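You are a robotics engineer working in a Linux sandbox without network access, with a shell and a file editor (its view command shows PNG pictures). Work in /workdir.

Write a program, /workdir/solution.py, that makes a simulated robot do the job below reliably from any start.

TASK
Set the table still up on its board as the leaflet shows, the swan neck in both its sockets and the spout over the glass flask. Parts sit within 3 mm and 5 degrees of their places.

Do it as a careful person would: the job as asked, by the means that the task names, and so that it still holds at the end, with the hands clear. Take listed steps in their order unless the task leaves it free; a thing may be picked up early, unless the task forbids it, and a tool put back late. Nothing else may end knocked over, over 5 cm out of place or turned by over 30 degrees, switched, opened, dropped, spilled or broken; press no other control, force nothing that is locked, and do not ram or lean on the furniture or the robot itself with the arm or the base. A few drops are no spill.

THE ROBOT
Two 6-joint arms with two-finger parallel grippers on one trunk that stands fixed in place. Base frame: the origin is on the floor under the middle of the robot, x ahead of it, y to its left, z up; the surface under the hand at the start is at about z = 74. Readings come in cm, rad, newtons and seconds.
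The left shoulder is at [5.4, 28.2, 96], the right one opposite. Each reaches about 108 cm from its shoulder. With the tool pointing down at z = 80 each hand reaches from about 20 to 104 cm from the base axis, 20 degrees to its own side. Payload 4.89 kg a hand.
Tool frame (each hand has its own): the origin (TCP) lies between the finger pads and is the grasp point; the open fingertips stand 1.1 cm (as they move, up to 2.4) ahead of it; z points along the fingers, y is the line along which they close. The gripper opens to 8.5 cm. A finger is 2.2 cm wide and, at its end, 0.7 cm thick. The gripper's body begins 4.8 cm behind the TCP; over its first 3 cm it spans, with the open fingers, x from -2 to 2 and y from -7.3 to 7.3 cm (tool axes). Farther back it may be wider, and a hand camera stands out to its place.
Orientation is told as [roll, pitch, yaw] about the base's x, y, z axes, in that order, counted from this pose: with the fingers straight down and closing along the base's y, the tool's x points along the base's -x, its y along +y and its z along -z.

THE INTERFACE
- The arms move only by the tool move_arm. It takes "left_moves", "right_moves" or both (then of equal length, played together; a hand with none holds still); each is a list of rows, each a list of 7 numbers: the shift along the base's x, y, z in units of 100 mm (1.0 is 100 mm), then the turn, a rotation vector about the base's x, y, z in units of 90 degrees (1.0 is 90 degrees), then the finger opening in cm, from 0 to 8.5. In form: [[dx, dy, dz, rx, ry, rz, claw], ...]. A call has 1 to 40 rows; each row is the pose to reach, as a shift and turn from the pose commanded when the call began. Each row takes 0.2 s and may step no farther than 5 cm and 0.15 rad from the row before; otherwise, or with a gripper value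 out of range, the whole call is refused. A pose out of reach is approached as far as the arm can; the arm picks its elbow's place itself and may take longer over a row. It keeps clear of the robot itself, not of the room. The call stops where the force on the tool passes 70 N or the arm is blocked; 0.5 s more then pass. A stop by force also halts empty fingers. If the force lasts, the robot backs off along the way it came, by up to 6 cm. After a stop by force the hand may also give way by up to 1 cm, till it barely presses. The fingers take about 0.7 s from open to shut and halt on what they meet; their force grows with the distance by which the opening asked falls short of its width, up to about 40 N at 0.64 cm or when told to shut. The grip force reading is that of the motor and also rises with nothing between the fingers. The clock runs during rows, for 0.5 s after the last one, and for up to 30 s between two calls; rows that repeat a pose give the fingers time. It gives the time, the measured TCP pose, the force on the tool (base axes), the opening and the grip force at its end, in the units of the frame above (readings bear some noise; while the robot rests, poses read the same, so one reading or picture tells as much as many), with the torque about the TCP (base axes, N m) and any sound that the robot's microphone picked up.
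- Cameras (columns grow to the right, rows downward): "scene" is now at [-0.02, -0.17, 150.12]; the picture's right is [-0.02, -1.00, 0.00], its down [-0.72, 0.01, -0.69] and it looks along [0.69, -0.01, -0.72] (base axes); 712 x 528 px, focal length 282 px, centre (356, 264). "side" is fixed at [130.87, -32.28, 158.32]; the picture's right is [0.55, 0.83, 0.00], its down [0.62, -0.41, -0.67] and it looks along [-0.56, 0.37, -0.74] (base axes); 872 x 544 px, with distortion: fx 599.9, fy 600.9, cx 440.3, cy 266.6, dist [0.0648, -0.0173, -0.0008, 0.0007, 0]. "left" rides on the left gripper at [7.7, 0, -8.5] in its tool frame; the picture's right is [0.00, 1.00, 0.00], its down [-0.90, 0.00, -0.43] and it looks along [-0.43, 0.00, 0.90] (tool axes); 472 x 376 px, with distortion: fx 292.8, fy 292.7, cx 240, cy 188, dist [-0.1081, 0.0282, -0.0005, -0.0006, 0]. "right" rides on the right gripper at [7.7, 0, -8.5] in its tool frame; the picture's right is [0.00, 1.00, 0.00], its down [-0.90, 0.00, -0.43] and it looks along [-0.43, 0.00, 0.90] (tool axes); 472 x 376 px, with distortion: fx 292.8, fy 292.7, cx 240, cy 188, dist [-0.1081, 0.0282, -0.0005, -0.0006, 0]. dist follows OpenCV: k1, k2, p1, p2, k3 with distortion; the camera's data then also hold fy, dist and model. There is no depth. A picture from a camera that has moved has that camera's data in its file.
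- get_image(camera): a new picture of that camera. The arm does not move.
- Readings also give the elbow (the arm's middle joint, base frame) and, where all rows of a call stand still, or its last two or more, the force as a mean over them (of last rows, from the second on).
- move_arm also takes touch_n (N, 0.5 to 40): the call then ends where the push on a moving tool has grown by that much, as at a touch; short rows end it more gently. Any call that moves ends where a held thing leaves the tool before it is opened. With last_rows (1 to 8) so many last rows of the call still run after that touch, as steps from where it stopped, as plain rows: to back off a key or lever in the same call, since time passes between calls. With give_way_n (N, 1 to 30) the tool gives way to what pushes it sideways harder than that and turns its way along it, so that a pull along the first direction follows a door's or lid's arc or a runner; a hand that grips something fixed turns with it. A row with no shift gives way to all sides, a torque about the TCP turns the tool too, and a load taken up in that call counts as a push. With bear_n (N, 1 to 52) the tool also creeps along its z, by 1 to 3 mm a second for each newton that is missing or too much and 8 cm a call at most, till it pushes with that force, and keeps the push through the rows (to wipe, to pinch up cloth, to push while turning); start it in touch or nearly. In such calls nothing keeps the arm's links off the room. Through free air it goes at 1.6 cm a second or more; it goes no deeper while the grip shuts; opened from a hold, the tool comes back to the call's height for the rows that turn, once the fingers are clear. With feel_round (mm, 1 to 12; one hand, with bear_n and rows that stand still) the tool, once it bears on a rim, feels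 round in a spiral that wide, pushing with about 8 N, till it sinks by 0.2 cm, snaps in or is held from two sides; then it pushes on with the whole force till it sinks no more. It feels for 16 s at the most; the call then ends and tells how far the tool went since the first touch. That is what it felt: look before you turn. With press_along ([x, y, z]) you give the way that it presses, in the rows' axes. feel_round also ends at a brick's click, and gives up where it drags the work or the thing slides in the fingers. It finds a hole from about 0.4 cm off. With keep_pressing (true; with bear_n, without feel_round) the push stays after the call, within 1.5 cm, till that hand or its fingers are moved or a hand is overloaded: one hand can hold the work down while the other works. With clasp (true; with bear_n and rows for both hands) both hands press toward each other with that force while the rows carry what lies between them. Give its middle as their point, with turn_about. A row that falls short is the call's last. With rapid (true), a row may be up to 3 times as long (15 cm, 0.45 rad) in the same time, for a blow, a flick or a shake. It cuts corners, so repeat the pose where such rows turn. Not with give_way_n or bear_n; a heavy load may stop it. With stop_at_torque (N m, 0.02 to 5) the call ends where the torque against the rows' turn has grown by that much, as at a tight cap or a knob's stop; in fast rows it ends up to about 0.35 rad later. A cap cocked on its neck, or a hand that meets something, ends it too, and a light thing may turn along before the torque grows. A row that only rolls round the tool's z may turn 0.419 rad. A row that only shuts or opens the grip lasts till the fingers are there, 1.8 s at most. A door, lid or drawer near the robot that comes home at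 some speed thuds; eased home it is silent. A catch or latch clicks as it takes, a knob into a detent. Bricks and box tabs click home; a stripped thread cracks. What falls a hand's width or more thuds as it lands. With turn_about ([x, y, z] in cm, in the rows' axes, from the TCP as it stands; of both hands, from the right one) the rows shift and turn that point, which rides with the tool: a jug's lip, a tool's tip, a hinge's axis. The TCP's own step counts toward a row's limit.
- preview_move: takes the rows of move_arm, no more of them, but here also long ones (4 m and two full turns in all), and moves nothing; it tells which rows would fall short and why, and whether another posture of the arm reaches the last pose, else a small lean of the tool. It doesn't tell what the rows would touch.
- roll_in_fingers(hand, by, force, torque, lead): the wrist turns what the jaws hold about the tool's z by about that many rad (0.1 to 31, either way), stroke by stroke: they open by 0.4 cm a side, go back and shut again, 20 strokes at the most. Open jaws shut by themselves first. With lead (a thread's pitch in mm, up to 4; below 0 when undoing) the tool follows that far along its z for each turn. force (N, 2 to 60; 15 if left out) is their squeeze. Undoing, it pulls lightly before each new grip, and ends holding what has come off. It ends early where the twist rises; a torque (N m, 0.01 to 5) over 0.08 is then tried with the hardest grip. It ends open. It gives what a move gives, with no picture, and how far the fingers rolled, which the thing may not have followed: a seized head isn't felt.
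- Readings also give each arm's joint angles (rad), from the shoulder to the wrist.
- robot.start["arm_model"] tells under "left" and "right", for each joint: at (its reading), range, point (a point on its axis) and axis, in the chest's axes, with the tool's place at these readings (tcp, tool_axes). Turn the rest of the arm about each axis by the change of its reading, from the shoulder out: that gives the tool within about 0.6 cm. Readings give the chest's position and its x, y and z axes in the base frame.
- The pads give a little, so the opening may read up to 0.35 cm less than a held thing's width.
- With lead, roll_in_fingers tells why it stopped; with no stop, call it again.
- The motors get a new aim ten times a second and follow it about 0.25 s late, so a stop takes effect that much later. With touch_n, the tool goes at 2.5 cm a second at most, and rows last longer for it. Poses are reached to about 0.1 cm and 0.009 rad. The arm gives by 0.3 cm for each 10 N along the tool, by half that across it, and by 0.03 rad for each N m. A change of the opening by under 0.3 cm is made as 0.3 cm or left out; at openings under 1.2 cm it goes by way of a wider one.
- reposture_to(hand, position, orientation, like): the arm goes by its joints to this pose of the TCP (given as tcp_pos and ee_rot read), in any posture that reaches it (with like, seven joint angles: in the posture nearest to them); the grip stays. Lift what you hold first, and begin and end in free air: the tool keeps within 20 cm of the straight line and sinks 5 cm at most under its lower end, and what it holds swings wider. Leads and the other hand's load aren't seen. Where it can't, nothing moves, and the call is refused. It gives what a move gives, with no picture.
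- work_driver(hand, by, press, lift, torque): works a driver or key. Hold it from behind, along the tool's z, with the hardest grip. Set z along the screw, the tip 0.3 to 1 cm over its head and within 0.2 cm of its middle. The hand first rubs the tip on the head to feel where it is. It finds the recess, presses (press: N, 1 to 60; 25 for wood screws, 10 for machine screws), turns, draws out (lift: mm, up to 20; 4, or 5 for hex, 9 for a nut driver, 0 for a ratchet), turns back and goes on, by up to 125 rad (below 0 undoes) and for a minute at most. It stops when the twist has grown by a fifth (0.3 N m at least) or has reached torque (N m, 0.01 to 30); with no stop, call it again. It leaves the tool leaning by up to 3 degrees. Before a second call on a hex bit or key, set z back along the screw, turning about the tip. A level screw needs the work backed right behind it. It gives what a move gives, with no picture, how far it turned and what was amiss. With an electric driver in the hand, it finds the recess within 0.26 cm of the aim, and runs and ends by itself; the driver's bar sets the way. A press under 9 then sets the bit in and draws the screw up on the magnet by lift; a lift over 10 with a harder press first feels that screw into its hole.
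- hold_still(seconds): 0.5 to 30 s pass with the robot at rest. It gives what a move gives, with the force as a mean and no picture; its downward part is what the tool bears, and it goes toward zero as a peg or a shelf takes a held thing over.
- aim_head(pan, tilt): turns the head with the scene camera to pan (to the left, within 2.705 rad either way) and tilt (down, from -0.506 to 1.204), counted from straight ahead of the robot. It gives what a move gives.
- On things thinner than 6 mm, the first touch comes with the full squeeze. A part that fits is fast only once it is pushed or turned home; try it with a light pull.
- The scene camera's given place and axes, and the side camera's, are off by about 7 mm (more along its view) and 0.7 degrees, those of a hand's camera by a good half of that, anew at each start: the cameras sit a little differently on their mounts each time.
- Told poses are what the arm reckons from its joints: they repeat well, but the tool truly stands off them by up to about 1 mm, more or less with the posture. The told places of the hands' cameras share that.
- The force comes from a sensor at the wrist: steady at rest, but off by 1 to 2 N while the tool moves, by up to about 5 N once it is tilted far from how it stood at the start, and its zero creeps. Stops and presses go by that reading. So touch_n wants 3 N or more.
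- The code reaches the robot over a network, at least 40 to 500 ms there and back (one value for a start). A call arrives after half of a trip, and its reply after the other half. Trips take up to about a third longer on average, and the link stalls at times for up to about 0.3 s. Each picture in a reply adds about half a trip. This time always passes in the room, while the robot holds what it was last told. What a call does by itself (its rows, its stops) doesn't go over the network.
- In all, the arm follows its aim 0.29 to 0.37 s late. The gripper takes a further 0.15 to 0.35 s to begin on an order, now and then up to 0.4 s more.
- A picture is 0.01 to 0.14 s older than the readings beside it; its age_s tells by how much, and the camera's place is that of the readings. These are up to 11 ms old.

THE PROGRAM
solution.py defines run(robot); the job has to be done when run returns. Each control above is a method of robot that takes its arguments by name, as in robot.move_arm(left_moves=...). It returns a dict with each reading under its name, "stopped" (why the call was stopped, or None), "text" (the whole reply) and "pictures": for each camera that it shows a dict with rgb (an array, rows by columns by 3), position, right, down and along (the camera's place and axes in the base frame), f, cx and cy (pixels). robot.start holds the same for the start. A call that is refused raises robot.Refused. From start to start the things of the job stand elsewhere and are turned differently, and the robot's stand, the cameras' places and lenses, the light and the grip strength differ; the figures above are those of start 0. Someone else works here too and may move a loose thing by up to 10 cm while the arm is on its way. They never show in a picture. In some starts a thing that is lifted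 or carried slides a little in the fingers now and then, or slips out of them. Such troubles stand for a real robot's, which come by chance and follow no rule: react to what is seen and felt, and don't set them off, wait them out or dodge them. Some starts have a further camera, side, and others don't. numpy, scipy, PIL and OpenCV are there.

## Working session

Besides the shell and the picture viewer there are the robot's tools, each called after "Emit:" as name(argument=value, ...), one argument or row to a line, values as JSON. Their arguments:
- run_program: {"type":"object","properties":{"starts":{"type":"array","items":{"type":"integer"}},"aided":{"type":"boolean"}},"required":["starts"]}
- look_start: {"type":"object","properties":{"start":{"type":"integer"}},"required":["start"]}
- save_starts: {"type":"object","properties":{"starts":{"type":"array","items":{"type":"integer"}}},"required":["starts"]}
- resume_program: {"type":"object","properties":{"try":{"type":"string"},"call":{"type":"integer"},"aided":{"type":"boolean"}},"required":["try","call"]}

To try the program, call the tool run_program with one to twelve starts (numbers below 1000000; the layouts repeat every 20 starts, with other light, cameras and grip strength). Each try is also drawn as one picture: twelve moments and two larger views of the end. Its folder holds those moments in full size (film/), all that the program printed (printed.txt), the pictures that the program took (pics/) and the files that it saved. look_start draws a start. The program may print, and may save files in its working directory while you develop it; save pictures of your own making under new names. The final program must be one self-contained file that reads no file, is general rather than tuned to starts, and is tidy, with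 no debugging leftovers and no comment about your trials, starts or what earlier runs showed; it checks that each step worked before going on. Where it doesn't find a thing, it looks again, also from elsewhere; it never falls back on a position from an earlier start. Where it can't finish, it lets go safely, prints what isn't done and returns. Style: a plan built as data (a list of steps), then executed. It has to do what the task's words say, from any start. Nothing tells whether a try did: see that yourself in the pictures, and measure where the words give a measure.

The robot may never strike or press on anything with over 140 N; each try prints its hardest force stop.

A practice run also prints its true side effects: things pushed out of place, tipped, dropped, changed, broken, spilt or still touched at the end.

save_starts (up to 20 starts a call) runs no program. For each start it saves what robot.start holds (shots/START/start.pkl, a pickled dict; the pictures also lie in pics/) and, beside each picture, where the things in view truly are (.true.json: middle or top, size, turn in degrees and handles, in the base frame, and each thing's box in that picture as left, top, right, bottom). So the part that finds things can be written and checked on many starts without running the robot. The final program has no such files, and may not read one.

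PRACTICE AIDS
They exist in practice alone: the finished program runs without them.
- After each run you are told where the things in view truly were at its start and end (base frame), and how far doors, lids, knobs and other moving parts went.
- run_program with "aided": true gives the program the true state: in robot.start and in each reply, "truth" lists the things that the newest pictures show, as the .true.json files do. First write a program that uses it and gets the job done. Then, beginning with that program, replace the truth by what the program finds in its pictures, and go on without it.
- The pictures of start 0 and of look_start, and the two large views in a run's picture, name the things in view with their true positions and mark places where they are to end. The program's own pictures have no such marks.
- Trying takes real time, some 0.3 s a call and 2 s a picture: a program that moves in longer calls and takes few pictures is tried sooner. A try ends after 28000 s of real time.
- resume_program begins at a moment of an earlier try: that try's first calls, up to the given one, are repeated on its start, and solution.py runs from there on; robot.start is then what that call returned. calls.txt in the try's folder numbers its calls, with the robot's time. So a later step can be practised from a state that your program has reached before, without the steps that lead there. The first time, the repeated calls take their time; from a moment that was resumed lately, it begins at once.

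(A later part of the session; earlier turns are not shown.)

```bash
cd /workdir && ls && ls src dev runs && wc -l src/*.py dev/*.py && cat src/a_geom.py src/b_shape.py src/c_things.py
```

```text
dev
pics
runs
shots
solution.py
src
start0
dev:
a.png
all.py
b.png
b0.png
b1.png
b2.png
ba.py
base.py
cal0.pkl
col.pkl
col.py
det.py
det2.py
det3.py
hooks.py
load.py
m0.png
m1.png
m2.png
m3.png
m4.png
meas.pkl
meas.py
meas2.py
meas3.pkl
meas3.py
mk.sh
models0.py
mont.py
plan.py
show.py
side.py
survey_run.py
t.png
tab.py

runs:
002_start1
003_start0
004_start0
005_start1
006_start2
007_start20
007_start21
007_start23
007_start24
007_start25
007_start26
007_start27
007_start28
007_start29
007_start30
008_start31
008_start32
008_start33
008_start34
008_start35
008_start36
008_start37
008_start38
008_start39
009_start1

src:
a_geom.py
b_shape.py
c_things.py
d_view.py
d_wfind.py
e_arm.py
f_route.py
g_job.py
   69 src/a_geom.py
  160 src/b_shape.py
  133 src/c_things.py
  164 src/d_view.py
  208 src/d_wfind.py
  123 src/e_arm.py
  138 src/f_route.py
  245 src/g_job.py
    2 dev/all.py
   66 dev/ba.py
   37 dev/base.py
   34 dev/col.py
   17 dev/det.py
   12 dev/det2.py
   27 dev/det3.py
   52 dev/hooks.py
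   16 dev/load.py
   80 dev/meas.py
    7 dev/meas2.py
   84 dev/meas3.py
   40 dev/models0.py
    9 dev/mont.py
   22 dev/plan.py
   11 dev/show.py
   18 dev/side.py
   18 dev/survey_run.py
   11 dev/tab.py
 1803 total
import itertools
from collections import namedtuple
from functools import cached_property

import cv2
import numpy as np
from scipy import ndimage
from scipy.interpolate import PchipInterpolator
from scipy.linalg import block_diag
from scipy.spatial import cKDTree
from scipy.spatial.transform import Rotation

# Lengths are in cm, angles in rad. A pose is a 4 x 4 matrix.

TABLE_Z = 74.0
UP = np.array([0.0, 0.0, 1.0])
HANDS = ("left", "right")


def pose(place=(0, 0, 0), turn=(0, 0, 0)):
    frame = np.eye(4)
    frame[:3, :3] = Rotation.from_rotvec(turn).as_matrix()
    frame[:3, 3] = place
    return frame


def spun(angle):
    return pose(turn=UP * angle)


def raised(frame, height):
    return pose(UP * height) @ frame


def inverse(frame):
    back = np.eye(4)
    back[:3, :3] = frame[:3, :3].T
    back[:3, 3] = -frame[:3, :3].T @ frame[:3, 3]
    return back


def carry(frame, points):
    return np.asarray(points, float) @ frame[:3, :3].T + frame[:3, 3]


def unit(vectors):
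    return vectors / np.maximum(np.linalg.norm(vectors, axis=-1, keepdims=True), 1e-9)


def turn_between(first, second):
    return Rotation.from_matrix(second[:3, :3] @ first[:3, :3].T).as_rotvec()


def yaw_of(frame):
    return np.arctan2(frame[1, 0], frame[0, 0])


def lean_of(frame):
    return np.arccos(np.clip(frame[2, 2], -1, 1))


def wrapped(angle, period=2 * np.pi):
    return (angle + period / 2) % period - period / 2


def gap_xy(first, second):
    return np.linalg.norm(first[:2, 3] - second[:2, 3])


# ---------------------------------------------------------------- shapes

GRAIN = 0.16
SECTION_CELL = 0.02
TABLE, METAL, IRON, WOOD, GLASS, PAPER, UNSEEN = range(7)


def count(length, least=2):
    return max(least, int(length / GRAIN + 1.63))


def spline(knots, least):
    """Evenly spaced points on a smooth curve through the knots, and its directions there."""
    knots = np.array(knots, float)
    way = np.r_[0, np.cumsum(np.linalg.norm(np.diff(knots, axis=0), axis=1))]
    curve, marks = PchipInterpolator(way, knots), np.linspace(0, way[-1], count(way[-1], least))
    return curve(marks), unit(curve(marks, 1))


def bent(corners, radius):
    """A path through the corners with its bends rounded."""
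    corners = np.array(corners, float)
    path = [corners[0]]
    for before, corner, after in zip(corners, corners[1:], corners[2:]):
        start, end = corner + unit(before - corner) * radius, corner + unit(after - corner) * radius
        path.append((path[-1] + start) / 2)
        path += [(1 - t) ** 2 * start + 2 * t * (1 - t) * corner + t * t * end for t in np.linspace(0, 1, 7)]
    return path + [(path[-1] + corners[-1]) / 2, corners[-1]]


def thinned(points, cell):
    """Indices of one point in each cell of a grid."""
    cells = np.floor(points / cell).astype(np.int64)
    return np.unique(cells @ 4099 ** np.arange(points.shape[1]), return_index=True)[1]


def ray_spans(points, eye, low, high):
    """Where the rays from points to eye enter and leave a box."""
    ways = unit(eye - points) + 1e-12
    a, b = (low - points) / ways, (high - points) / ways
    near = np.maximum(np.minimum(a, b).max(1), 0)
    far = np.minimum(np.maximum(a, b).min(1), np.linalg.norm(eye - points, axis=1))
    return near, far


class Shape:
    """A rigid thing: points on its skin, its sharp edges, and solids that block the view."""

    def __init__(self):
        self.patches, self.creases, self.solids = [], [], []

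    def patch(self, points, normals, stuff):
        self.patches.append((points, np.broadcast_to(normals, points.shape), stuff))

    def crease(self, points, along, away, stuff):
        self.creases.append((points, 0 * points + along, 0 * points + away, np.full(len(points), stuff)))

    def lathe(self, stuff, *runs, at=(0, 0, 0)):
        """Turns a profile about z. Its runs of (r, z) go anticlockwise and meet at sharp edges."""
        curves = [spline(run, 3 * len(run) - 4) for run in runs]
        profile = np.concatenate([line for line, _ in curves])
        (reach, top), bottom = profile.max(0), profile[:, 1].min()
        angles = np.linspace(0, 2 * np.pi, count(2 * np.pi * reach, 33))
        out = np.stack([np.cos(angles), np.sin(angles), 0 * angles], -1)
        corners = {}
        for run, (line, ahead) in zip(runs, curves):
            normal = ahead[:, ::-1] * [1, -1]
            self.patch(at + line[:, None, :1] * out + line[:, None, 1:] * UP,
                       normal[:, None, :1] * out + normal[:, None, 1:] * UP, stuff)
            for end in (0, -1):
                corners.setdefault(tuple(run[end]), []).append(normal[end])
        for (r, z), normals in corners.items():
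            if r > 0 and len(normals) > 1 and normals[0] @ normals[1] < 0.9:
                away = unit(normals[0] + normals[1])
                self.crease(at + r * out + z * UP, np.cross(UP, out), away[0] * out + away[1] * UP, stuff)
        cells = np.round((profile - [0, bottom]) / SECTION_CELL).astype(np.int32)
        section = cv2.fillPoly(np.zeros(cells.max(0)[::-1] + 2, np.uint8), [cells], 1)

        def inside(spots):
            local = spots - at
            radii = np.minimum(np.hypot(local[..., 0], local[..., 1]) / SECTION_CELL + 0.5, section.shape[1] - 1)
            return section[((local[..., 2] - bottom) / SECTION_CELL).astype(int), radii.astype(int)] > 0

        if stuff not in (GLASS, UNSEEN):
            self.solids.append((np.add(at, (-reach, -reach, bottom)), np.add(at, (reach, reach, top)), inside))
        return self

    def faceted(self, stuff, *corners, at=(0, 0, 0)):
        return self.lathe(stuff, *zip(corners, corners[1:]), at=at)

    def hoop(self, stuff, radius, thickness, at):
        angles = np.linspace(-np.pi / 2, 1.5 * np.pi - 0.01, 13)
        return self.lathe(stuff, np.c_[radius + thickness * np.cos(angles), thickness * np.sin(angles)], at=at)

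    def tube(self, stuff, radius, path, side=(0, 1, 0)):
        """A round bar along a flat path; side is the normal of the path's plane."""
        line, ahead = spline(path, 2 * len(path))
        angles = np.linspace(0, 2 * np.pi, 25)[:, None]
        normals = np.cos(angles) * np.cross(ahead, side)[:, None] + np.sin(angles) * side
        self.patch(line[:, None] + radius * normals, normals, stuff)
        tree = cKDTree(line)
        self.solids.append((line.min(0) - radius, line.max(0) + radius,
                            lambda spots: tree.query(spots, distance_upper_bound=radius)[0] < radius))
        return self

    def block(self, stuff, low, high):
        ends, axes = np.array([low, high], float), np.eye(3)
        marks = [np.linspace(a, b, count((b - a) * 0.6))[:, None] for a, b in zip(low, high)]
        for (i, j, k), a in itertools.product(((0, 1, 2), (1, 2, 0), (2, 0, 1)), (0, 1)):
            face = (marks[j] * axes[j])[:, None] + marks[k] * axes[k] + ends[a, i] * axes[i]
            self.patch(face, (2 * a - 1) * axes[i], stuff)
            for b in (0, 1):
                line = marks[k] * axes[k] + ends[a, i] * axes[i] + ends[b, j] * axes[j]
                away = unit((2 * a - 1) * axes[i] + (2 * b - 1) * axes[j])
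                self.crease(line, axes[k], away, stuff)
        self.solids.append((ends[0], ends[1], None))
        return self

    def done(self):
        pairs, first = [], 0
        for points, _, _ in self.patches:
            index = first + np.arange(points[..., 0].size).reshape(points.shape[:2])
            first += index.size
            pairs += [np.c_[index[1:].ravel(), index[:-1].ravel()], np.c_[index[:, 1:].ravel(), index[:, :-1].ravel()]]
        self.pairs = np.concatenate(pairs)
        self.points = np.concatenate([points.reshape(-1, 3) for points, _, _ in self.patches])
        self.normals = np.concatenate([normals.reshape(-1, 3) for _, normals, _ in self.patches])
        self.stuff = np.concatenate([np.full(points[..., 0].size, stuff) for points, _, stuff in self.patches])
        self.sharp = [np.concatenate(column) for column in zip(*self.creases)]
        self.middle = (self.points.min(0) + self.points.max(0)) / 2
        self.radius = np.linalg.norm(self.points - self.middle, axis=1).max()
        self.sparse = thinned(np.c_[self.points, self.normals * 0.3], 0.45)
        few = self.points[self.sparse]
        self.weights = 1 / cKDTree(few).query_ball_point(few, 2.0, return_length=True)
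        return self

    def edges(self, eye):
        """Points on the outline and sharp edges as seen from eye, with their directions, outward sides and stuffs."""
        facing = np.einsum("ij,ij->i", self.normals, eye - self.points)
        a, b = self.pairs[(facing[self.pairs[:, 0]] > 0) != (facing[self.pairs[:, 1]] > 0)].T
        share = (facing[a] / (facing[a] - facing[b]))[:, None]
        points = self.points[a] + share * (self.points[b] - self.points[a])
        normals = unit(self.normals[a] + share * (self.normals[b] - self.normals[a]))
        smooth = points, unit(np.cross(normals, eye - points)), normals, self.stuff[a]
        return [np.concatenate(pair) for pair in zip(smooth, self.sharp)]

    def hides(self, points, eye):
        hidden = np.zeros(len(points), bool)
        for low, high, inside in self.solids:
            near, far = ray_spans(points, eye, low, high)
            passing = np.flatnonzero((far > near) & ~hidden)
            if inside is None:
                hidden[passing] = True
            elif len(passing):
                way = np.minimum(near[passing, None] + np.arange(0, (far - near)[passing].max(), 0.1), far[passing, None])
                spots = points[passing, None] + way[..., None] * unit(eye - points[passing])[:, None]
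                hidden[passing] = inside(spots).any(1)
        return hidden




# ---------------------------------------------------------------- the things of the job

LEGS = [(4.5 * np.cos(a), 4.5 * np.sin(a), 0) for a in np.radians([90, 210, 330])]
NECK_ENDS = ((-6.5, 0, 4.7), (6.5, 0, 0))
NECK_RUN = ((-6.49, 0, 9.25), (6.49, 0, 5.13))


def burner_shape():
    return Shape().faceted(METAL, (0, 0), (2.21, 0), (2.21, 1.87), (1.5, 2.46), (0.61, 2.55), (0.61, 2.98),
                           (0.37, 2.98), (0.37, 3.4), (0, 3.4))


def trivet_shape():
    shape = Shape().faceted(IRON, (4.01, 3.48), (4.96, 3.48), (4.96, 4.4), (4.01, 4.4), (4.01, 3.48))
    for leg in LEGS:
        shape.faceted(IRON, (0, 0), (0.26, 0), (0.26, 3.48), at=leg)
    return shape


def boiler_shape():
    return Shape().lathe(
        METAL, [(0, 0), (3.3, 0)],
        [(3.3, 0), (4.33, 0.5), (4.72, 1.1), (5.01, 2), (4.95, 2.9), (4.65, 3.7), (4.11, 4.5), (2.91, 5.48)],
        [(2.91, 5.48), (2.91, 7)], [(2.91, 7), (2.63, 7)], [(2.63, 7), (2.63, 5.4)],
        [(2.63, 5.4), (2.16, 5.4), (2.26, 5), (4.5, 2.5), (3, 0.3), (0, 0.3)])


def sieve_shape():
    return Shape().lathe(METAL, [(0, 0), (2.4, 0), (2.5, 0.18), (2.4, 0.37), (0.23, 0.37)],
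                         [(0.23, 0.37), (0.23, 1.8)], [(0.23, 1.8), (0.66, 2.19)], [(0.66, 2.19), (0.66, 3.29)],
                         [(0.66, 3.29), (0, 3.5)])


def column_shape():
    return Shape().faceted(METAL, (2.2, 0), (2.43, 0), (2.43, 1.04), (2.89, 1.04), (2.89, 5), (2.56, 5),
                           (2.56, 1.35), (2.2, 1.35), (2.2, 0))


def dome_shape():
    shape = Shape().lathe(
        METAL, [(0, 0), (2.46, 0)], [(2.46, 0), (2.46, 1)],
        [(2.46, 1), (2.91, 1.2), (3.38, 1.8), (3.43, 2.4), (3.09, 3), (2.57, 3.6), (1.09, 4.26), (0, 4.26)])
    return shape.faceted(METAL, (1.14, 4.26), (1.09, 4.26), (1.09, 5.8), (0.77, 5.8), (0.59, 5.5), (0.59, 4.2))


def flask_shape():
    shape = Shape().faceted(GLASS, (0, 0), (1.95, 0), (1.95, 2.32), (1.18, 4.09))
    return shape.faceted(UNSEEN, (1.18, 4.09), (1.21, 4.09), (1.21, 4.69), (1.18, 4.69), (1.18, 4.1))


def cooler_shape():
    shape = Shape().faceted(METAL, (0, 0), (2.83, 0), (2.83, 7.63), (2.52, 7.63), (2.52, 0.3), (0, 0.3))
    shape.faceted(METAL, (1.06, 6.5), (1.06, 8.92), (0.77, 8.92), (0.58, 8.62), (0.58, 6.5))
    return shape.tube(METAL, 0.34, bent([(2.8, 0, 1.49), (5.94, 0, 1.27), (5.94, 0, 0.4)], 0.3))


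def neck_shape():
    high, low = (np.add(end, 1.5 * UP) for end in NECK_ENDS)
    shape = Shape().tube(METAL, 0.49, bent([high, *NECK_RUN, low], 1.56))
    for end in NECK_ENDS:
        shape.faceted(METAL, (0, 0), (0.45, 0), (0.45, 1.2), (0.9, 1.2), (0.9, 1.44), (0.49, 1.75), (0, 1.75), at=end)
    return shape


def rest_shape():
    shape = Shape().block(WOOD, (-8.7, -2.8, 0), (8.7, 2.8, 1.03))
    for x, top in ((-6.5, 7.2), (6.5, 2.46)):
        shape.faceted(WOOD, (0, 1.03), (1.36, 1.03), (1.36, top), (0, top), at=(x, 0, 0))
    return shape


def board_shape():
    shape = Shape().block(WOOD, (-14.5, -6.5, 0), (14.5, 6.5, 1.56))
    shape.hoop(METAL, 2.41, 0.18, (-8, 0, 1.82)).hoop(METAL, 2.23, 0.18, (11, 0, 1.82))
    for leg in LEGS:
        shape.lathe(METAL, [(0.34, 1.56), (0.8, 1.56)], [(0.8, 1.56), (0.8, 2.35)],
                    [(0.8, 2.35), (0.54, 2.35), (0.34, 2.15), (0.34, 1.57)], at=np.add(leg, (-8, 0, 0)))
    shape.faceted(WOOD, (0, 1.56), (2.61, 1.56), (2.61, 2.25), (1.44, 3.04), (1.44, 6.3), (3.28, 7.1), (3.28, 7.75),
                  (0, 7.75), at=(5, 0, 0))
    shape.faceted(METAL, (3.28, 7.75), (3.28, 8.18), (2.95, 8.18), (2.95, 7.75), (2.92, 7.75), at=(5, 0, 0))
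    for side in (-1, 1):
        shape.tube(METAL, 0.11, bent([(8.7, side * 0.69, 7.3), (8.7, side * 0.69, 9.41), (8.7, side, 10.1)], 0.2),
                   (1, 0, 0))
    return shape


def leaflet_shape():
    """The sheet leans back from its foot line, with bare table before it and its stand behind it."""
    foot, slope = np.array([0, -9.65, 0]), np.array([0, 0.454, 0.891])
    across, up = np.linspace(-21, 21, 43)[:, None, None] * [1, 0, 0], np.linspace(0, 29.7, 31)[:, None]
    shape = Shape()
    shape.patch(foot + across + up * slope, np.cross([1, 0, 0], slope), PAPER)
    for side in (-1, 1):
        shape.crease(foot + [21 * side, 0, 0] + up * slope, slope, (side, 0, 0), PAPER)
        shape.crease(foot + across[:, 0] + up[-1] * slope * (side > 0), (1, 0, 0), side * slope, PAPER)
    shape.patch(foot + across - up[1:11] * [0, 0.4, 0], UP, TABLE)
    for share in np.linspace(0.1, 0.8, 8):
        shape.patch(foot + 0.75 * across + up * slope * (1 - share) + [0, 19.3 * share, 0], UP, UNSEEN)
    return shape


# A grip closes along the y axis of its frame, on that frame's origin, with the fingertips
# `depth` beyond it. `fold` is how often a thing looks the same in a full turn (0: it is round).
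Kind = namedtuple("Kind", "build fold width depth grips")


def upright_grips(height, azimuths=(0,), radius=0.0):
    return [spun(azimuth) @ pose((0, radius, height)) @ spun(flip)
            for azimuth in np.radians(azimuths) for flip in ((0, np.pi) if radius else (0,))]


def neck_grips():
    high, low = np.array(NECK_RUN)
    return [pose(high + share * (low - high)) @ spun(flip) for share in (0.47, 0.35, 0.6) for flip in (0, np.pi)]


KINDS = {
    "board": Kind(board_shape, 1, 0, 0, []),
    "leaflet": Kind(leaflet_shape, 1, 0, 0, []),
    "rest": Kind(rest_shape, 1, 0, 0, []),
    "burner": Kind(burner_shape, 0, 4.4, 0.55, upright_grips(1.45)),
    "trivet": Kind(trivet_shape, 3, 1.0, 1.7, upright_grips(3.95, range(0, 120, 15), 4.5)),
    "boiler": Kind(boiler_shape, 0, 5.8, 0.75, upright_grips(6.5)),
    "sieve": Kind(sieve_shape, 0, 1.3, 0.8, upright_grips(2.85)),
    "column": Kind(column_shape, 0, 5.8, 1.5, upright_grips(3.6)),
    "dome": Kind(dome_shape, 0, 2.2, 0.8, upright_grips(5.3)),
    "flask": Kind(flask_shape, 0, 2.4, 0.5, upright_grips(4.4)),
    "cooler": Kind(cooler_shape, 1, 5.7, 1.6, upright_grips(5.8, range(0, 360, 15))),
    "neck": Kind(neck_shape, 1, 1.0, 1.5, neck_grips()),
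}
SHAPES = {name: kind.build().done() for name, kind in KINDS.items()}
```

```bash
cd /workdir && cat src/d_view.py src/d_wfind.py
```

```text
# ---------------------------------------------------------------- pictures

PIXEL_SHIFT = 0.0
MID_TABLE = np.array(list(itertools.product(range(54, 86), range(-48, 49), [TABLE_Z])))


def ramp(values, zero, one):
    return np.clip((values - zero) / (one - zero), 0, 1)


def sample(image, pixels):
    pixels = pixels.astype(np.float32)
    return cv2.remap(image, pixels[..., 0], pixels[..., 1], cv2.INTER_LINEAR, borderMode=cv2.BORDER_REPLICATE)


def finger_tip(opening):
    """How far the fingertips stand ahead of the TCP."""
    return np.sqrt(5.7 ** 2 - (opening / 2 - 0.6) ** 2) - 3.28


def finger_boxes(opening):
    tip, half = finger_tip(opening), opening / 2
    boxes = [((-1.1, half, tip - 3.8), (1.1, half + 0.8, tip)),
             ((-1.1, half + 0.8, tip - 3.8), (1.1, half + 1.5, tip - 1.5)),
             ((-2.0, min(half, 2.0), -7.8), (2.0, half + 3.0, tip - 3.8))]
    boxes += [((low[0], -high[1], low[2]), (high[0], -low[1], high[2])) for low, high in boxes]
    return np.array(boxes)


class Camera:
    """What is known of a camera: its true pose in its told frame, and how the table's paint looks to it."""

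    def __init__(self):
        self.mount = np.eye(4)
        self.certainty = np.diag(np.repeat([0.45, 0.008], 3) ** -2.0)
        self.paint = None


class View:
    """One picture with its camera, and the hand that carries it, if any."""

    def __init__(self, picture, camera, tool=None, opening=8.5):
        axes = np.stack([picture["right"], picture["down"], picture["along"]], 1)
        self.told = pose(picture["position"], Rotation.from_matrix(axes).as_rotvec())
        self.camera, self.tool, self.opening = camera, tool, opening
        self.focal = np.array([picture["f"], picture.get("fy", picture["f"])])
        self.centre = np.array([picture["cx"], picture["cy"]]) + PIXEL_SHIFT
        self.lens = np.array(picture.get("dist", np.zeros(5)), float)
        self.rgb = np.asarray(picture["rgb"])[..., :3]
        self.size = np.array(self.rgb.shape[1::-1])
        r, g, b = np.moveaxis(np.log(cv2.GaussianBlur(self.rgb.astype(np.float32), (0, 0), 0.6) + 25), 2, 0)
        self.tones = np.dstack([(r + 2 * g + b) / 4, (r - b) * 0.9, (g - (r + b) / 2) * 1.2])

    @property
    def frame(self):
        return self.told @ self.camera.mount

    @cached_property
    def stuffs(self):
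        """For each pixel how much it looks like each stuff; the last layer is 0 where the hand hides the room."""
        small = cv2.resize(self.tones, None, fx=0.25, fy=0.25, interpolation=cv2.INTER_AREA)
        free = ~self.behind_fingers(self.points_at(np.indices(small.shape[1::-1]).T.reshape(-1, 2) * 4 + 1.5, 40))
        if self.camera.paint is None:
            pixels = self.project(MID_TABLE[~self.behind_fingers(MID_TABLE)])
            self.camera.paint = np.median(sample(self.tones, pixels[None, self.within(pixels)])[0], 0)
        tones, paint = small.reshape(-1, 3)[free], self.camera.paint
        for width in (0.08, 0.05):
            alike = tones[(np.abs(tones - paint) < np.array([8, 1, 0.5]) * width).all(1)]
            paint = np.median(alike, 0) if len(alike) > 500 else paint
        self.camera.paint = (self.camera.paint + paint) / 2
        light, warm, green = np.moveaxis(self.tones - paint, 2, 0)
        wood = ramp(warm, 0.2, 0.35) * ramp(warm, 0.9, 0.7) * ramp(green, 0.05, 0) * ramp(light, -1.3, -0.9)
        glass = ramp(green, 0.04, 0.1) * ramp(warm, 0.16, 0.06)
        paper = ramp(green, -0.02, -0.05) * ramp(warm, 0.04, 0.1) * ramp(warm, 0.42, 0.3) * ramp(light, -0.9, -0.6)
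        metal = np.maximum(ramp(warm, 0.15, 0.4) * (1 - 0.45 * wood), 0.7 * ramp(light, -1.1, -1.5))
        iron = ramp(light, -0.45, -0.8) * ramp(warm, 0.35, 0.2)
        table = ramp(warm, 0.25, 0.1) * ramp(light, -0.95, -0.55) * (1 - glass) * (1 - paper)
        free = cv2.resize(free.reshape(small.shape[:2]).astype(np.float32), tuple(self.size))
        return (np.dstack([table, metal, iron, wood, glass, paper, 1 + 0 * table]) * free[..., None]).astype(np.float32)

    def project(self, points):
        local = carry(inverse(self.frame), points)
        flat = np.clip(local[..., :2] / np.maximum(local[..., 2:], 0.1), -3, 3)
        x, y = flat[..., 0], flat[..., 1]
        k1, k2, p1, p2, k3 = self.lens
        rr = np.minimum(x * x + y * y, 2.0)
        gain = 1 + rr * (k1 + rr * (k2 + rr * k3))
        curved = np.stack([x * gain + 2 * p1 * x * y + p2 * (rr + 2 * x * x),
                           y * gain + 2 * p2 * x * y + p1 * (rr + 2 * y * y)], -1)
        return curved * self.focal + self.centre

    def points_at(self, pixels, depth):
        flat = cv2.undistortPoints(((pixels - self.centre) / self.focal)[:, None], np.eye(3), self.lens)[:, 0]
        return carry(self.frame, depth * np.c_[flat, np.ones(len(flat))])

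    def within(self, pixels, margin=0):
        return ((pixels >= margin) & (pixels <= self.size - 1 - margin)).all(-1)

    def behind_fingers(self, points):
        hidden = np.zeros(len(points), bool)
        if self.tool is not None:
            back = inverse(self.tool)
            local, eye = carry(back, points), carry(back, self.frame[:3, 3])
            for low, high in finger_boxes(self.opening):
                near, far = ray_spans(local, eye, low - 0.15, high + 0.15)
                hidden |= far > near
        return hidden

    def shows(self, points, things):
        """Which points are hidden neither by the hand nor by the things."""
        eye = self.frame[:3, 3]
        seen = ~self.behind_fingers(points)
        for name, frame in things.items():
            back, shape = inverse(frame), SHAPES[name]
            local, local_eye = carry(back, points), carry(back, eye)
            off_ray = np.linalg.norm(np.cross(shape.middle - local_eye, unit(local - local_eye)), axis=1)
            asked = seen & (off_ray < shape.radius)
            if asked.any():
                seen[asked] = ~shape.hides(local[asked], local_eye)
        return seen

    def edges(self, name, things, reach):
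        """Pairs the visible edge points of one of the things with edges in the picture.

        Gives the points, their outward normals in the picture, how far out the picture's edge lies
        and how much to trust it; None where too little is in view.
        """
        shape, frame = SHAPES[name], things[name]
        middle = carry(frame, shape.middle)
        extent = shape.radius * self.focal[0] / np.linalg.norm(middle - self.frame[:3, 3])
        if not self.within(self.project(middle), -1.5 * extent):
            return None
        points, along, away, stuff = shape.edges(carry(inverse(frame), self.frame[:3, 3]))
        points, along, away = carry(frame, points), along @ frame[:3, :3].T, away @ frame[:3, :3].T
        pixels = self.project(points)
        keep = np.flatnonzero(self.within(pixels, 4))
        keep = keep[thinned(np.c_[pixels[keep], points[keep] @ self.frame[:3, 2] * 6], 2 + reach / 2)]
        keep = keep[self.shows(points[keep] + 0.06 * away[keep], things)]
        if len(keep) < 12:
            return None
        points, pixels = points[keep], pixels[keep]
        normals = unit(self.project(points + 0.01 * along[keep]) - pixels)[:, ::-1] * [1, -1]
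        normals[((self.project(points + 0.01 * away[keep]) - pixels) * normals).sum(1) < 0] *= -1
        return points, normals, *self.nearest_edges(pixels, normals, stuff[keep], reach)

    def nearest_edges(self, pixels, normals, stuff, reach):
        span = int(np.ceil(reach * 1.5)) + 1
        steps = np.arange(-span - 0.5, span + 0.75, 0.5)
        lines = pixels[:, None] + steps[:, None] * normals[:, None]
        sideways = normals[:, None, ::-1] * [1, -1]
        tones = sum(sample(self.tones, lines + side * sideways) for side in (-1.3, 0, 1.3)) / 3
        strength = np.linalg.norm(tones[:, 2:] - tones[:, :-2], axis=-1)
        before, here, after, steps = strength[:, :-2], strength[:, 1:-1], strength[:, 2:], steps[2:-2]
        own = sample(self.stuffs, lines)[np.arange(len(lines)), :, stuff]
        fading = np.where(stuff[:, None] == UNSEEN, 0, own[:, :-4] - own[:, 4:])
        sense = ramp(fading, -0.35, -0.1)
        merit = np.sqrt(here) * ((here > before) & (here >= after)) * np.exp(-0.5 * (steps / reach) ** 2)
        merit *= (0.15 + sense) * (1 + np.clip(fading, 0, 0.5))
        best = np.arange(len(pixels)), merit.argmax(1)
        bend = np.minimum(before[best] - 2 * here[best] + after[best], -1e-6)
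        offsets = steps[best[1]] + np.clip(0.25 * (before[best] - after[best]) / bend, -0.5, 0.5)
        return offsets, ramp(here[best], 0.015, 0.085) * (merit[best] > 0) * (0.2 + 0.8 * sense[best])


# ---------------------------------------------------------------- finding and measuring

CELL = 0.5
LEVEL = 1.5
WIDE, CLOSE = (9, 7, 5, 4, 3, 3, 2, 1.5), (5, 4, 3, 2, 1.5, 1.5)

# How a thing may differ from its guess: spreads of three shifts and three turns in the anchor's frame.
Leeway = namedtuple("Leeway", "anchor spreads")


def standing(name, frame, shift=2.0, turn=0.3, height=0.02, lean=0.0):
    turn = 0.0 if KINDS[name].fold == 0 and lean_of(frame) < 0.3 else turn
    return Leeway(pose(frame[:3, 3]), np.array([shift, shift, height, lean, lean, turn]))


def twist_rows(frame, points, gradients):
    """How the pixel offsets change as the points are shifted and turned in the given frame."""
    return np.c_[gradients @ frame[:3, :3], np.cross(points - frame[:3, 3], gradients) @ frame[:3, :3]]


def fit(views, things, leeways, reaches=WIDE, learn=False):
    """Lays the edges of the things with a leeway on those in the views. Gives their poses.

    With learn, the cameras' mounts are corrected along with them.
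    """
    cameras = list({id(view.camera): view.camera for view in views}.values()) if learn else []
    slots = {key: slice(6 * index, 6 * index + 6) for index, key in enumerate([*leeways, *cameras])}
    scales = np.concatenate([leeway.spreads for leeway in leeways.values()] + [np.ones(6)] * len(cameras))
    prior = block_diag(np.eye(6 * len(leeways)), *[camera.certainty for camera in cameras])
    state, placed, mounts = np.zeros(len(scales)), dict(things), [camera.mount for camera in cameras]
    for reach in reaches:
        normal, pull = prior.copy(), -prior @ state
        for view, name in itertools.product(views, leeways):
            if not (paired := view.edges(name, placed, reach)):
                continue
            points, normals, offsets, trust = paired
            pixels = view.project(points)
            weights = 0.2 * trust / (1 + (2 * offsets / reach) ** 2) ** 2
            gradients = np.stack([((view.project(points + 1e-3 * axis) - pixels) * normals).sum(1) * 1e3
                                  for axis in np.eye(3)], 1)
            rows = np.zeros((len(points), len(state)))
            rows[:, slots[name]] = twist_rows(placed[name] @ inverse(things[name]) @ leeways[name].anchor,
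                                              points, gradients)
            if learn:
                rows[:, slots[view.camera]] = -twist_rows(view.frame, points, gradients)
            rows *= scales
            normal += rows.T @ (rows * weights[:, None])
            pull += rows.T @ (weights * offsets)
        state += np.linalg.solve(normal, pull)
        moves = {key: pose(*np.split((state * scales)[slot], 2)) for key, slot in slots.items()}
        for name, (anchor, _) in leeways.items():
            placed[name] = anchor @ moves[name] @ inverse(anchor) @ things[name]
        for camera, mount in zip(cameras, mounts):
            camera.mount = mount @ moves[camera]
    for camera in cameras:
        doubt = np.linalg.inv(normal)[slots[camera], slots[camera]]
        camera.certainty = np.linalg.inv(doubt + np.diag(np.repeat([0.01, 0.0003], 3) ** 2))
    return {name: placed[name] for name in leeways}


class Match(namedtuple("Match", "frame edges inside outside points")):
    """How well views bear out a thing at a pose, and how many of its edge points they show."""

    @property
    def score(self):
        return self.edges * ramp(self.inside, -0.3, 0.7) * ramp(self.outside, 0.2, 0.9)

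    @property
    def evidence(self):
        return (self.edges - 0.4) * self.points


def match(views, things, name):
    shape, frame = SHAPES[name], things[name]
    index = shape.sparse[shape.stuff[shape.sparse] != UNSEEN]
    index = index[::1 + len(index) // 300]
    skin, outward = carry(frame, (shape.points + 0.1 * shape.normals)[index]), shape.normals[index] @ frame[:3, :3].T
    edges, inside, outside = [np.zeros(0)], [np.zeros(0)], [np.zeros(0)]
    for view in views:
        if not (paired := view.edges(name, things, 1.5)):
            continue
        points, normals, offsets, trust = paired
        edges.append(np.sqrt(trust) * np.exp(-0.5 * (offsets / 0.9) ** 2))
        seen = view.within(view.project(skin)) & ((outward * unit(view.frame[:3, 3] - skin)).sum(1) > 0.35)
        seen[seen] = view.shows(skin[seen], things)
        columns, rows = np.round(view.project(skin[seen])).astype(int).T
        inside.append(view.stuffs[rows, columns, shape.stuff[index[seen]]])
        beyond = view.project(points) + 2.5 * normals
        beyond = beyond[view.shows(view.points_at(beyond, 100), things)]
        if len(beyond):
            outside.append(1 - sample(view.stuffs, beyond[None])[0, :, shape.stuff[0]])
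    edges, inside, outside = map(np.concatenate, (edges, inside, outside))
    return Match(frame, edges.sum() / (len(edges) + 5), inside.sum() / (len(inside) + 2),
                 (outside.sum() + 2) / (len(outside) + 2), len(edges))


def best_views(views, point, most):
    """The views that show a point from nearest, with the hand out of the way."""
    ring = point + 3 * np.array([[1, 0, 0], [-1, 0, 0], [0, 1, 0], [0, -1, 0], [0, 0, 1]])
    merits = [(view.within(view.project(ring)) & ~view.behind_fingers(ring)).mean() ** 2
              / np.linalg.norm(view.frame[:3, 3] - point) for view in views]
    return [views[index] for index in np.argsort(merits)[::-1][:most] if merits[index] > 0]


class Chart:
    """What the views show above each spot of the table, level by level."""

    def __init__(self, views, low=(25, -75), high=(130, 75)):
        self.views, self.levels = views, {}
        self.spots = np.stack(np.meshgrid(*[np.arange(a, b, CELL) for a, b in zip(low, high)], [TABLE_Z],
                                          indexing="ij"), -1)[:, :, 0]

    def level(self, index):
        if index not in self.levels:
            total = np.zeros((*self.spots.shape[:2], UNSEEN + 1), np.float32)
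            for view in self.views:
                pixels = view.project(self.spots + UP * index * LEVEL)
                total += sample(view.stuffs, pixels) * view.within(pixels)[..., None]
            self.levels[index] = np.moveaxis(total / (total[..., -1:] + 0.15), 2, 0).copy()
        return self.levels[index]

    def table(self):
        """The table top's lowest and highest x and y."""
        labels, _ = ndimage.label(ndimage.binary_opening(self.level(0)[TABLE] > 0.5, iterations=3))
        top = labels == 1 + np.bincount(labels.ravel(), minlength=2)[1:].argmax()
        ends = []
        for mask, marks in ((top.T, self.spots[:, 0, 0]), (top, self.spots[0, :, 1])):
            runs = np.array([marks[row][[0, -1]] for row in mask if row.sum() > 40] or [marks[[0, -1]]])
            ends.append((np.percentile(runs[:, 0], 35), np.percentile(runs[:, 1], 65)))
        return np.array(ends).T

    def votes(self, name, stance):
        """For each spot, how much it looks as if the thing stood there with bare table round it."""
        shape = SHAPES[name]
        points, stuff = carry(stance, shape.points[shape.sparse]), shape.stuff[shape.sparse]
        half = int(np.abs(points[:, :2]).max() / CELL) + 7
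        cells = np.round(points[:, :2] / CELL).astype(int) + half
        levels = np.round(points[:, 2] / LEVEL).astype(int)
        voting = (stuff != UNSEEN) & ((shape.normals[shape.sparse] @ stance[2, :3]) > -0.5)
        weights = shape.weights * voting / (shape.weights @ voting)
        inside = 0
        for level, kind in set(zip(levels[voting], stuff[voting])):
            kernel, chosen = np.zeros((2 * half + 1,) * 2, np.float32), (levels == level) & (stuff == kind)
            np.add.at(kernel, tuple(cells[chosen].T), weights[chosen])
            inside = inside + cv2.filter2D(self.level(level)[kind], -1, kernel, borderType=cv2.BORDER_CONSTANT)
        if TABLE in stuff:
            return inside
        bare = np.ones((2 * half + 1,) * 2, bool)
        bare[tuple(cells[voting].T)] = False
        distance = ndimage.distance_transform_edt(ndimage.binary_opening(bare, iterations=2, border_value=1)) * CELL
        ring = ((distance > 0.6) & (distance < 2.2)).astype(np.float32)
        around = cv2.filter2D(self.level(0)[TABLE], -1, ring / ring.sum(), borderType=cv2.BORDER_CONSTANT)
        return inside * (0.15 + around)

    def guesses(self, name, stance=np.eye(4), turns=None):
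        """Spots where a thing may stand in the given way, best first, each as its likeliest poses."""
        if turns is None:
            fold = KINDS[name].fold if lean_of(stance) < 0.3 else 1
            turns = np.radians(np.arange(0, 360 / fold, 5 if SHAPES[name].radius > 9 else 10) if fold else [0])
        stances = [spun(turn) @ stance for turn in turns]
        votes = np.stack([self.votes(name, turned) for turned in stances])
        best = votes.max(0)
        peaks = np.argwhere((best == ndimage.maximum_filter(best, 9)) & (best > max(0.5 * best.max(), 0.08)))
        for row, column in peaks[np.argsort(-best[tuple(peaks.T)])]:
            window = np.s_[max(row - 2, 0):row + 3, max(column - 2, 0):column + 3]
            near, spots = votes[:, window[0], window[1]].reshape(len(turns), -1), self.spots[window].reshape(-1, 3)
            tops = near.max(1)
            ways = np.flatnonzero((tops == ndimage.maximum_filter(tops, 5, mode="wrap")) & (tops > 0.85 * tops.max()))
            yield [pose(spots[near[way].argmax()]) @ stances[way] for way in ways[np.argsort(-tops[ways])][:5]]


def settled(views, things, name, guesses, reaches=WIDE):
    """The best match of a thing on the table, fitted from each of the guesses."""
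    views, matches = best_views(views, carry(guesses[0], SHAPES[name].middle), 4), []
    for guess in guesses:
        placed = {**things, name: guess}
        placed.update(fit(views, placed, {name: standing(name, guess)}, reaches))
        matches.append(match(views, placed, name))
    return max(matches, key=lambda found: found.evidence)


def skin_of(things):
    return np.concatenate([np.zeros((0, 3))] + [carry(frame, SHAPES[name].points[SHAPES[name].sparse])
                                                for name, frame in things.items()])


def overlaps(name, frame, things):
    """Whether a thing at this pose would share its footprint with one of the things."""
    others = skin_of(things)
    gaps, _ = cKDTree(others[others[:, 2] > TABLE_Z + 0.1, :2]).query(skin_of({name: frame})[:, :2])
    return (gaps < 0.5).mean() > 0.2


def identify(chart, things, names, stances=lambda name: [np.eye(4)], least=0.22):
    """Finds the named things among the spots that the known things leave free; surest first."""
    options = []
    for name in names:
        for stance in stances(name):
            spots = (poses for poses in itertools.islice(chart.guesses(name, stance), 25)
                     if not overlaps(name, poses[0], things))
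            options += [(name, settled(chart.views, things, name, poses)) for poses in itertools.islice(spots, 5)]
    found = {}
    for name, option in sorted(options, key=lambda pair: -pair[1].score):
        if name not in found and option.score > least and not overlaps(name, option.frame, {**things, **found}):
            found[name] = option.frame
    return found
```

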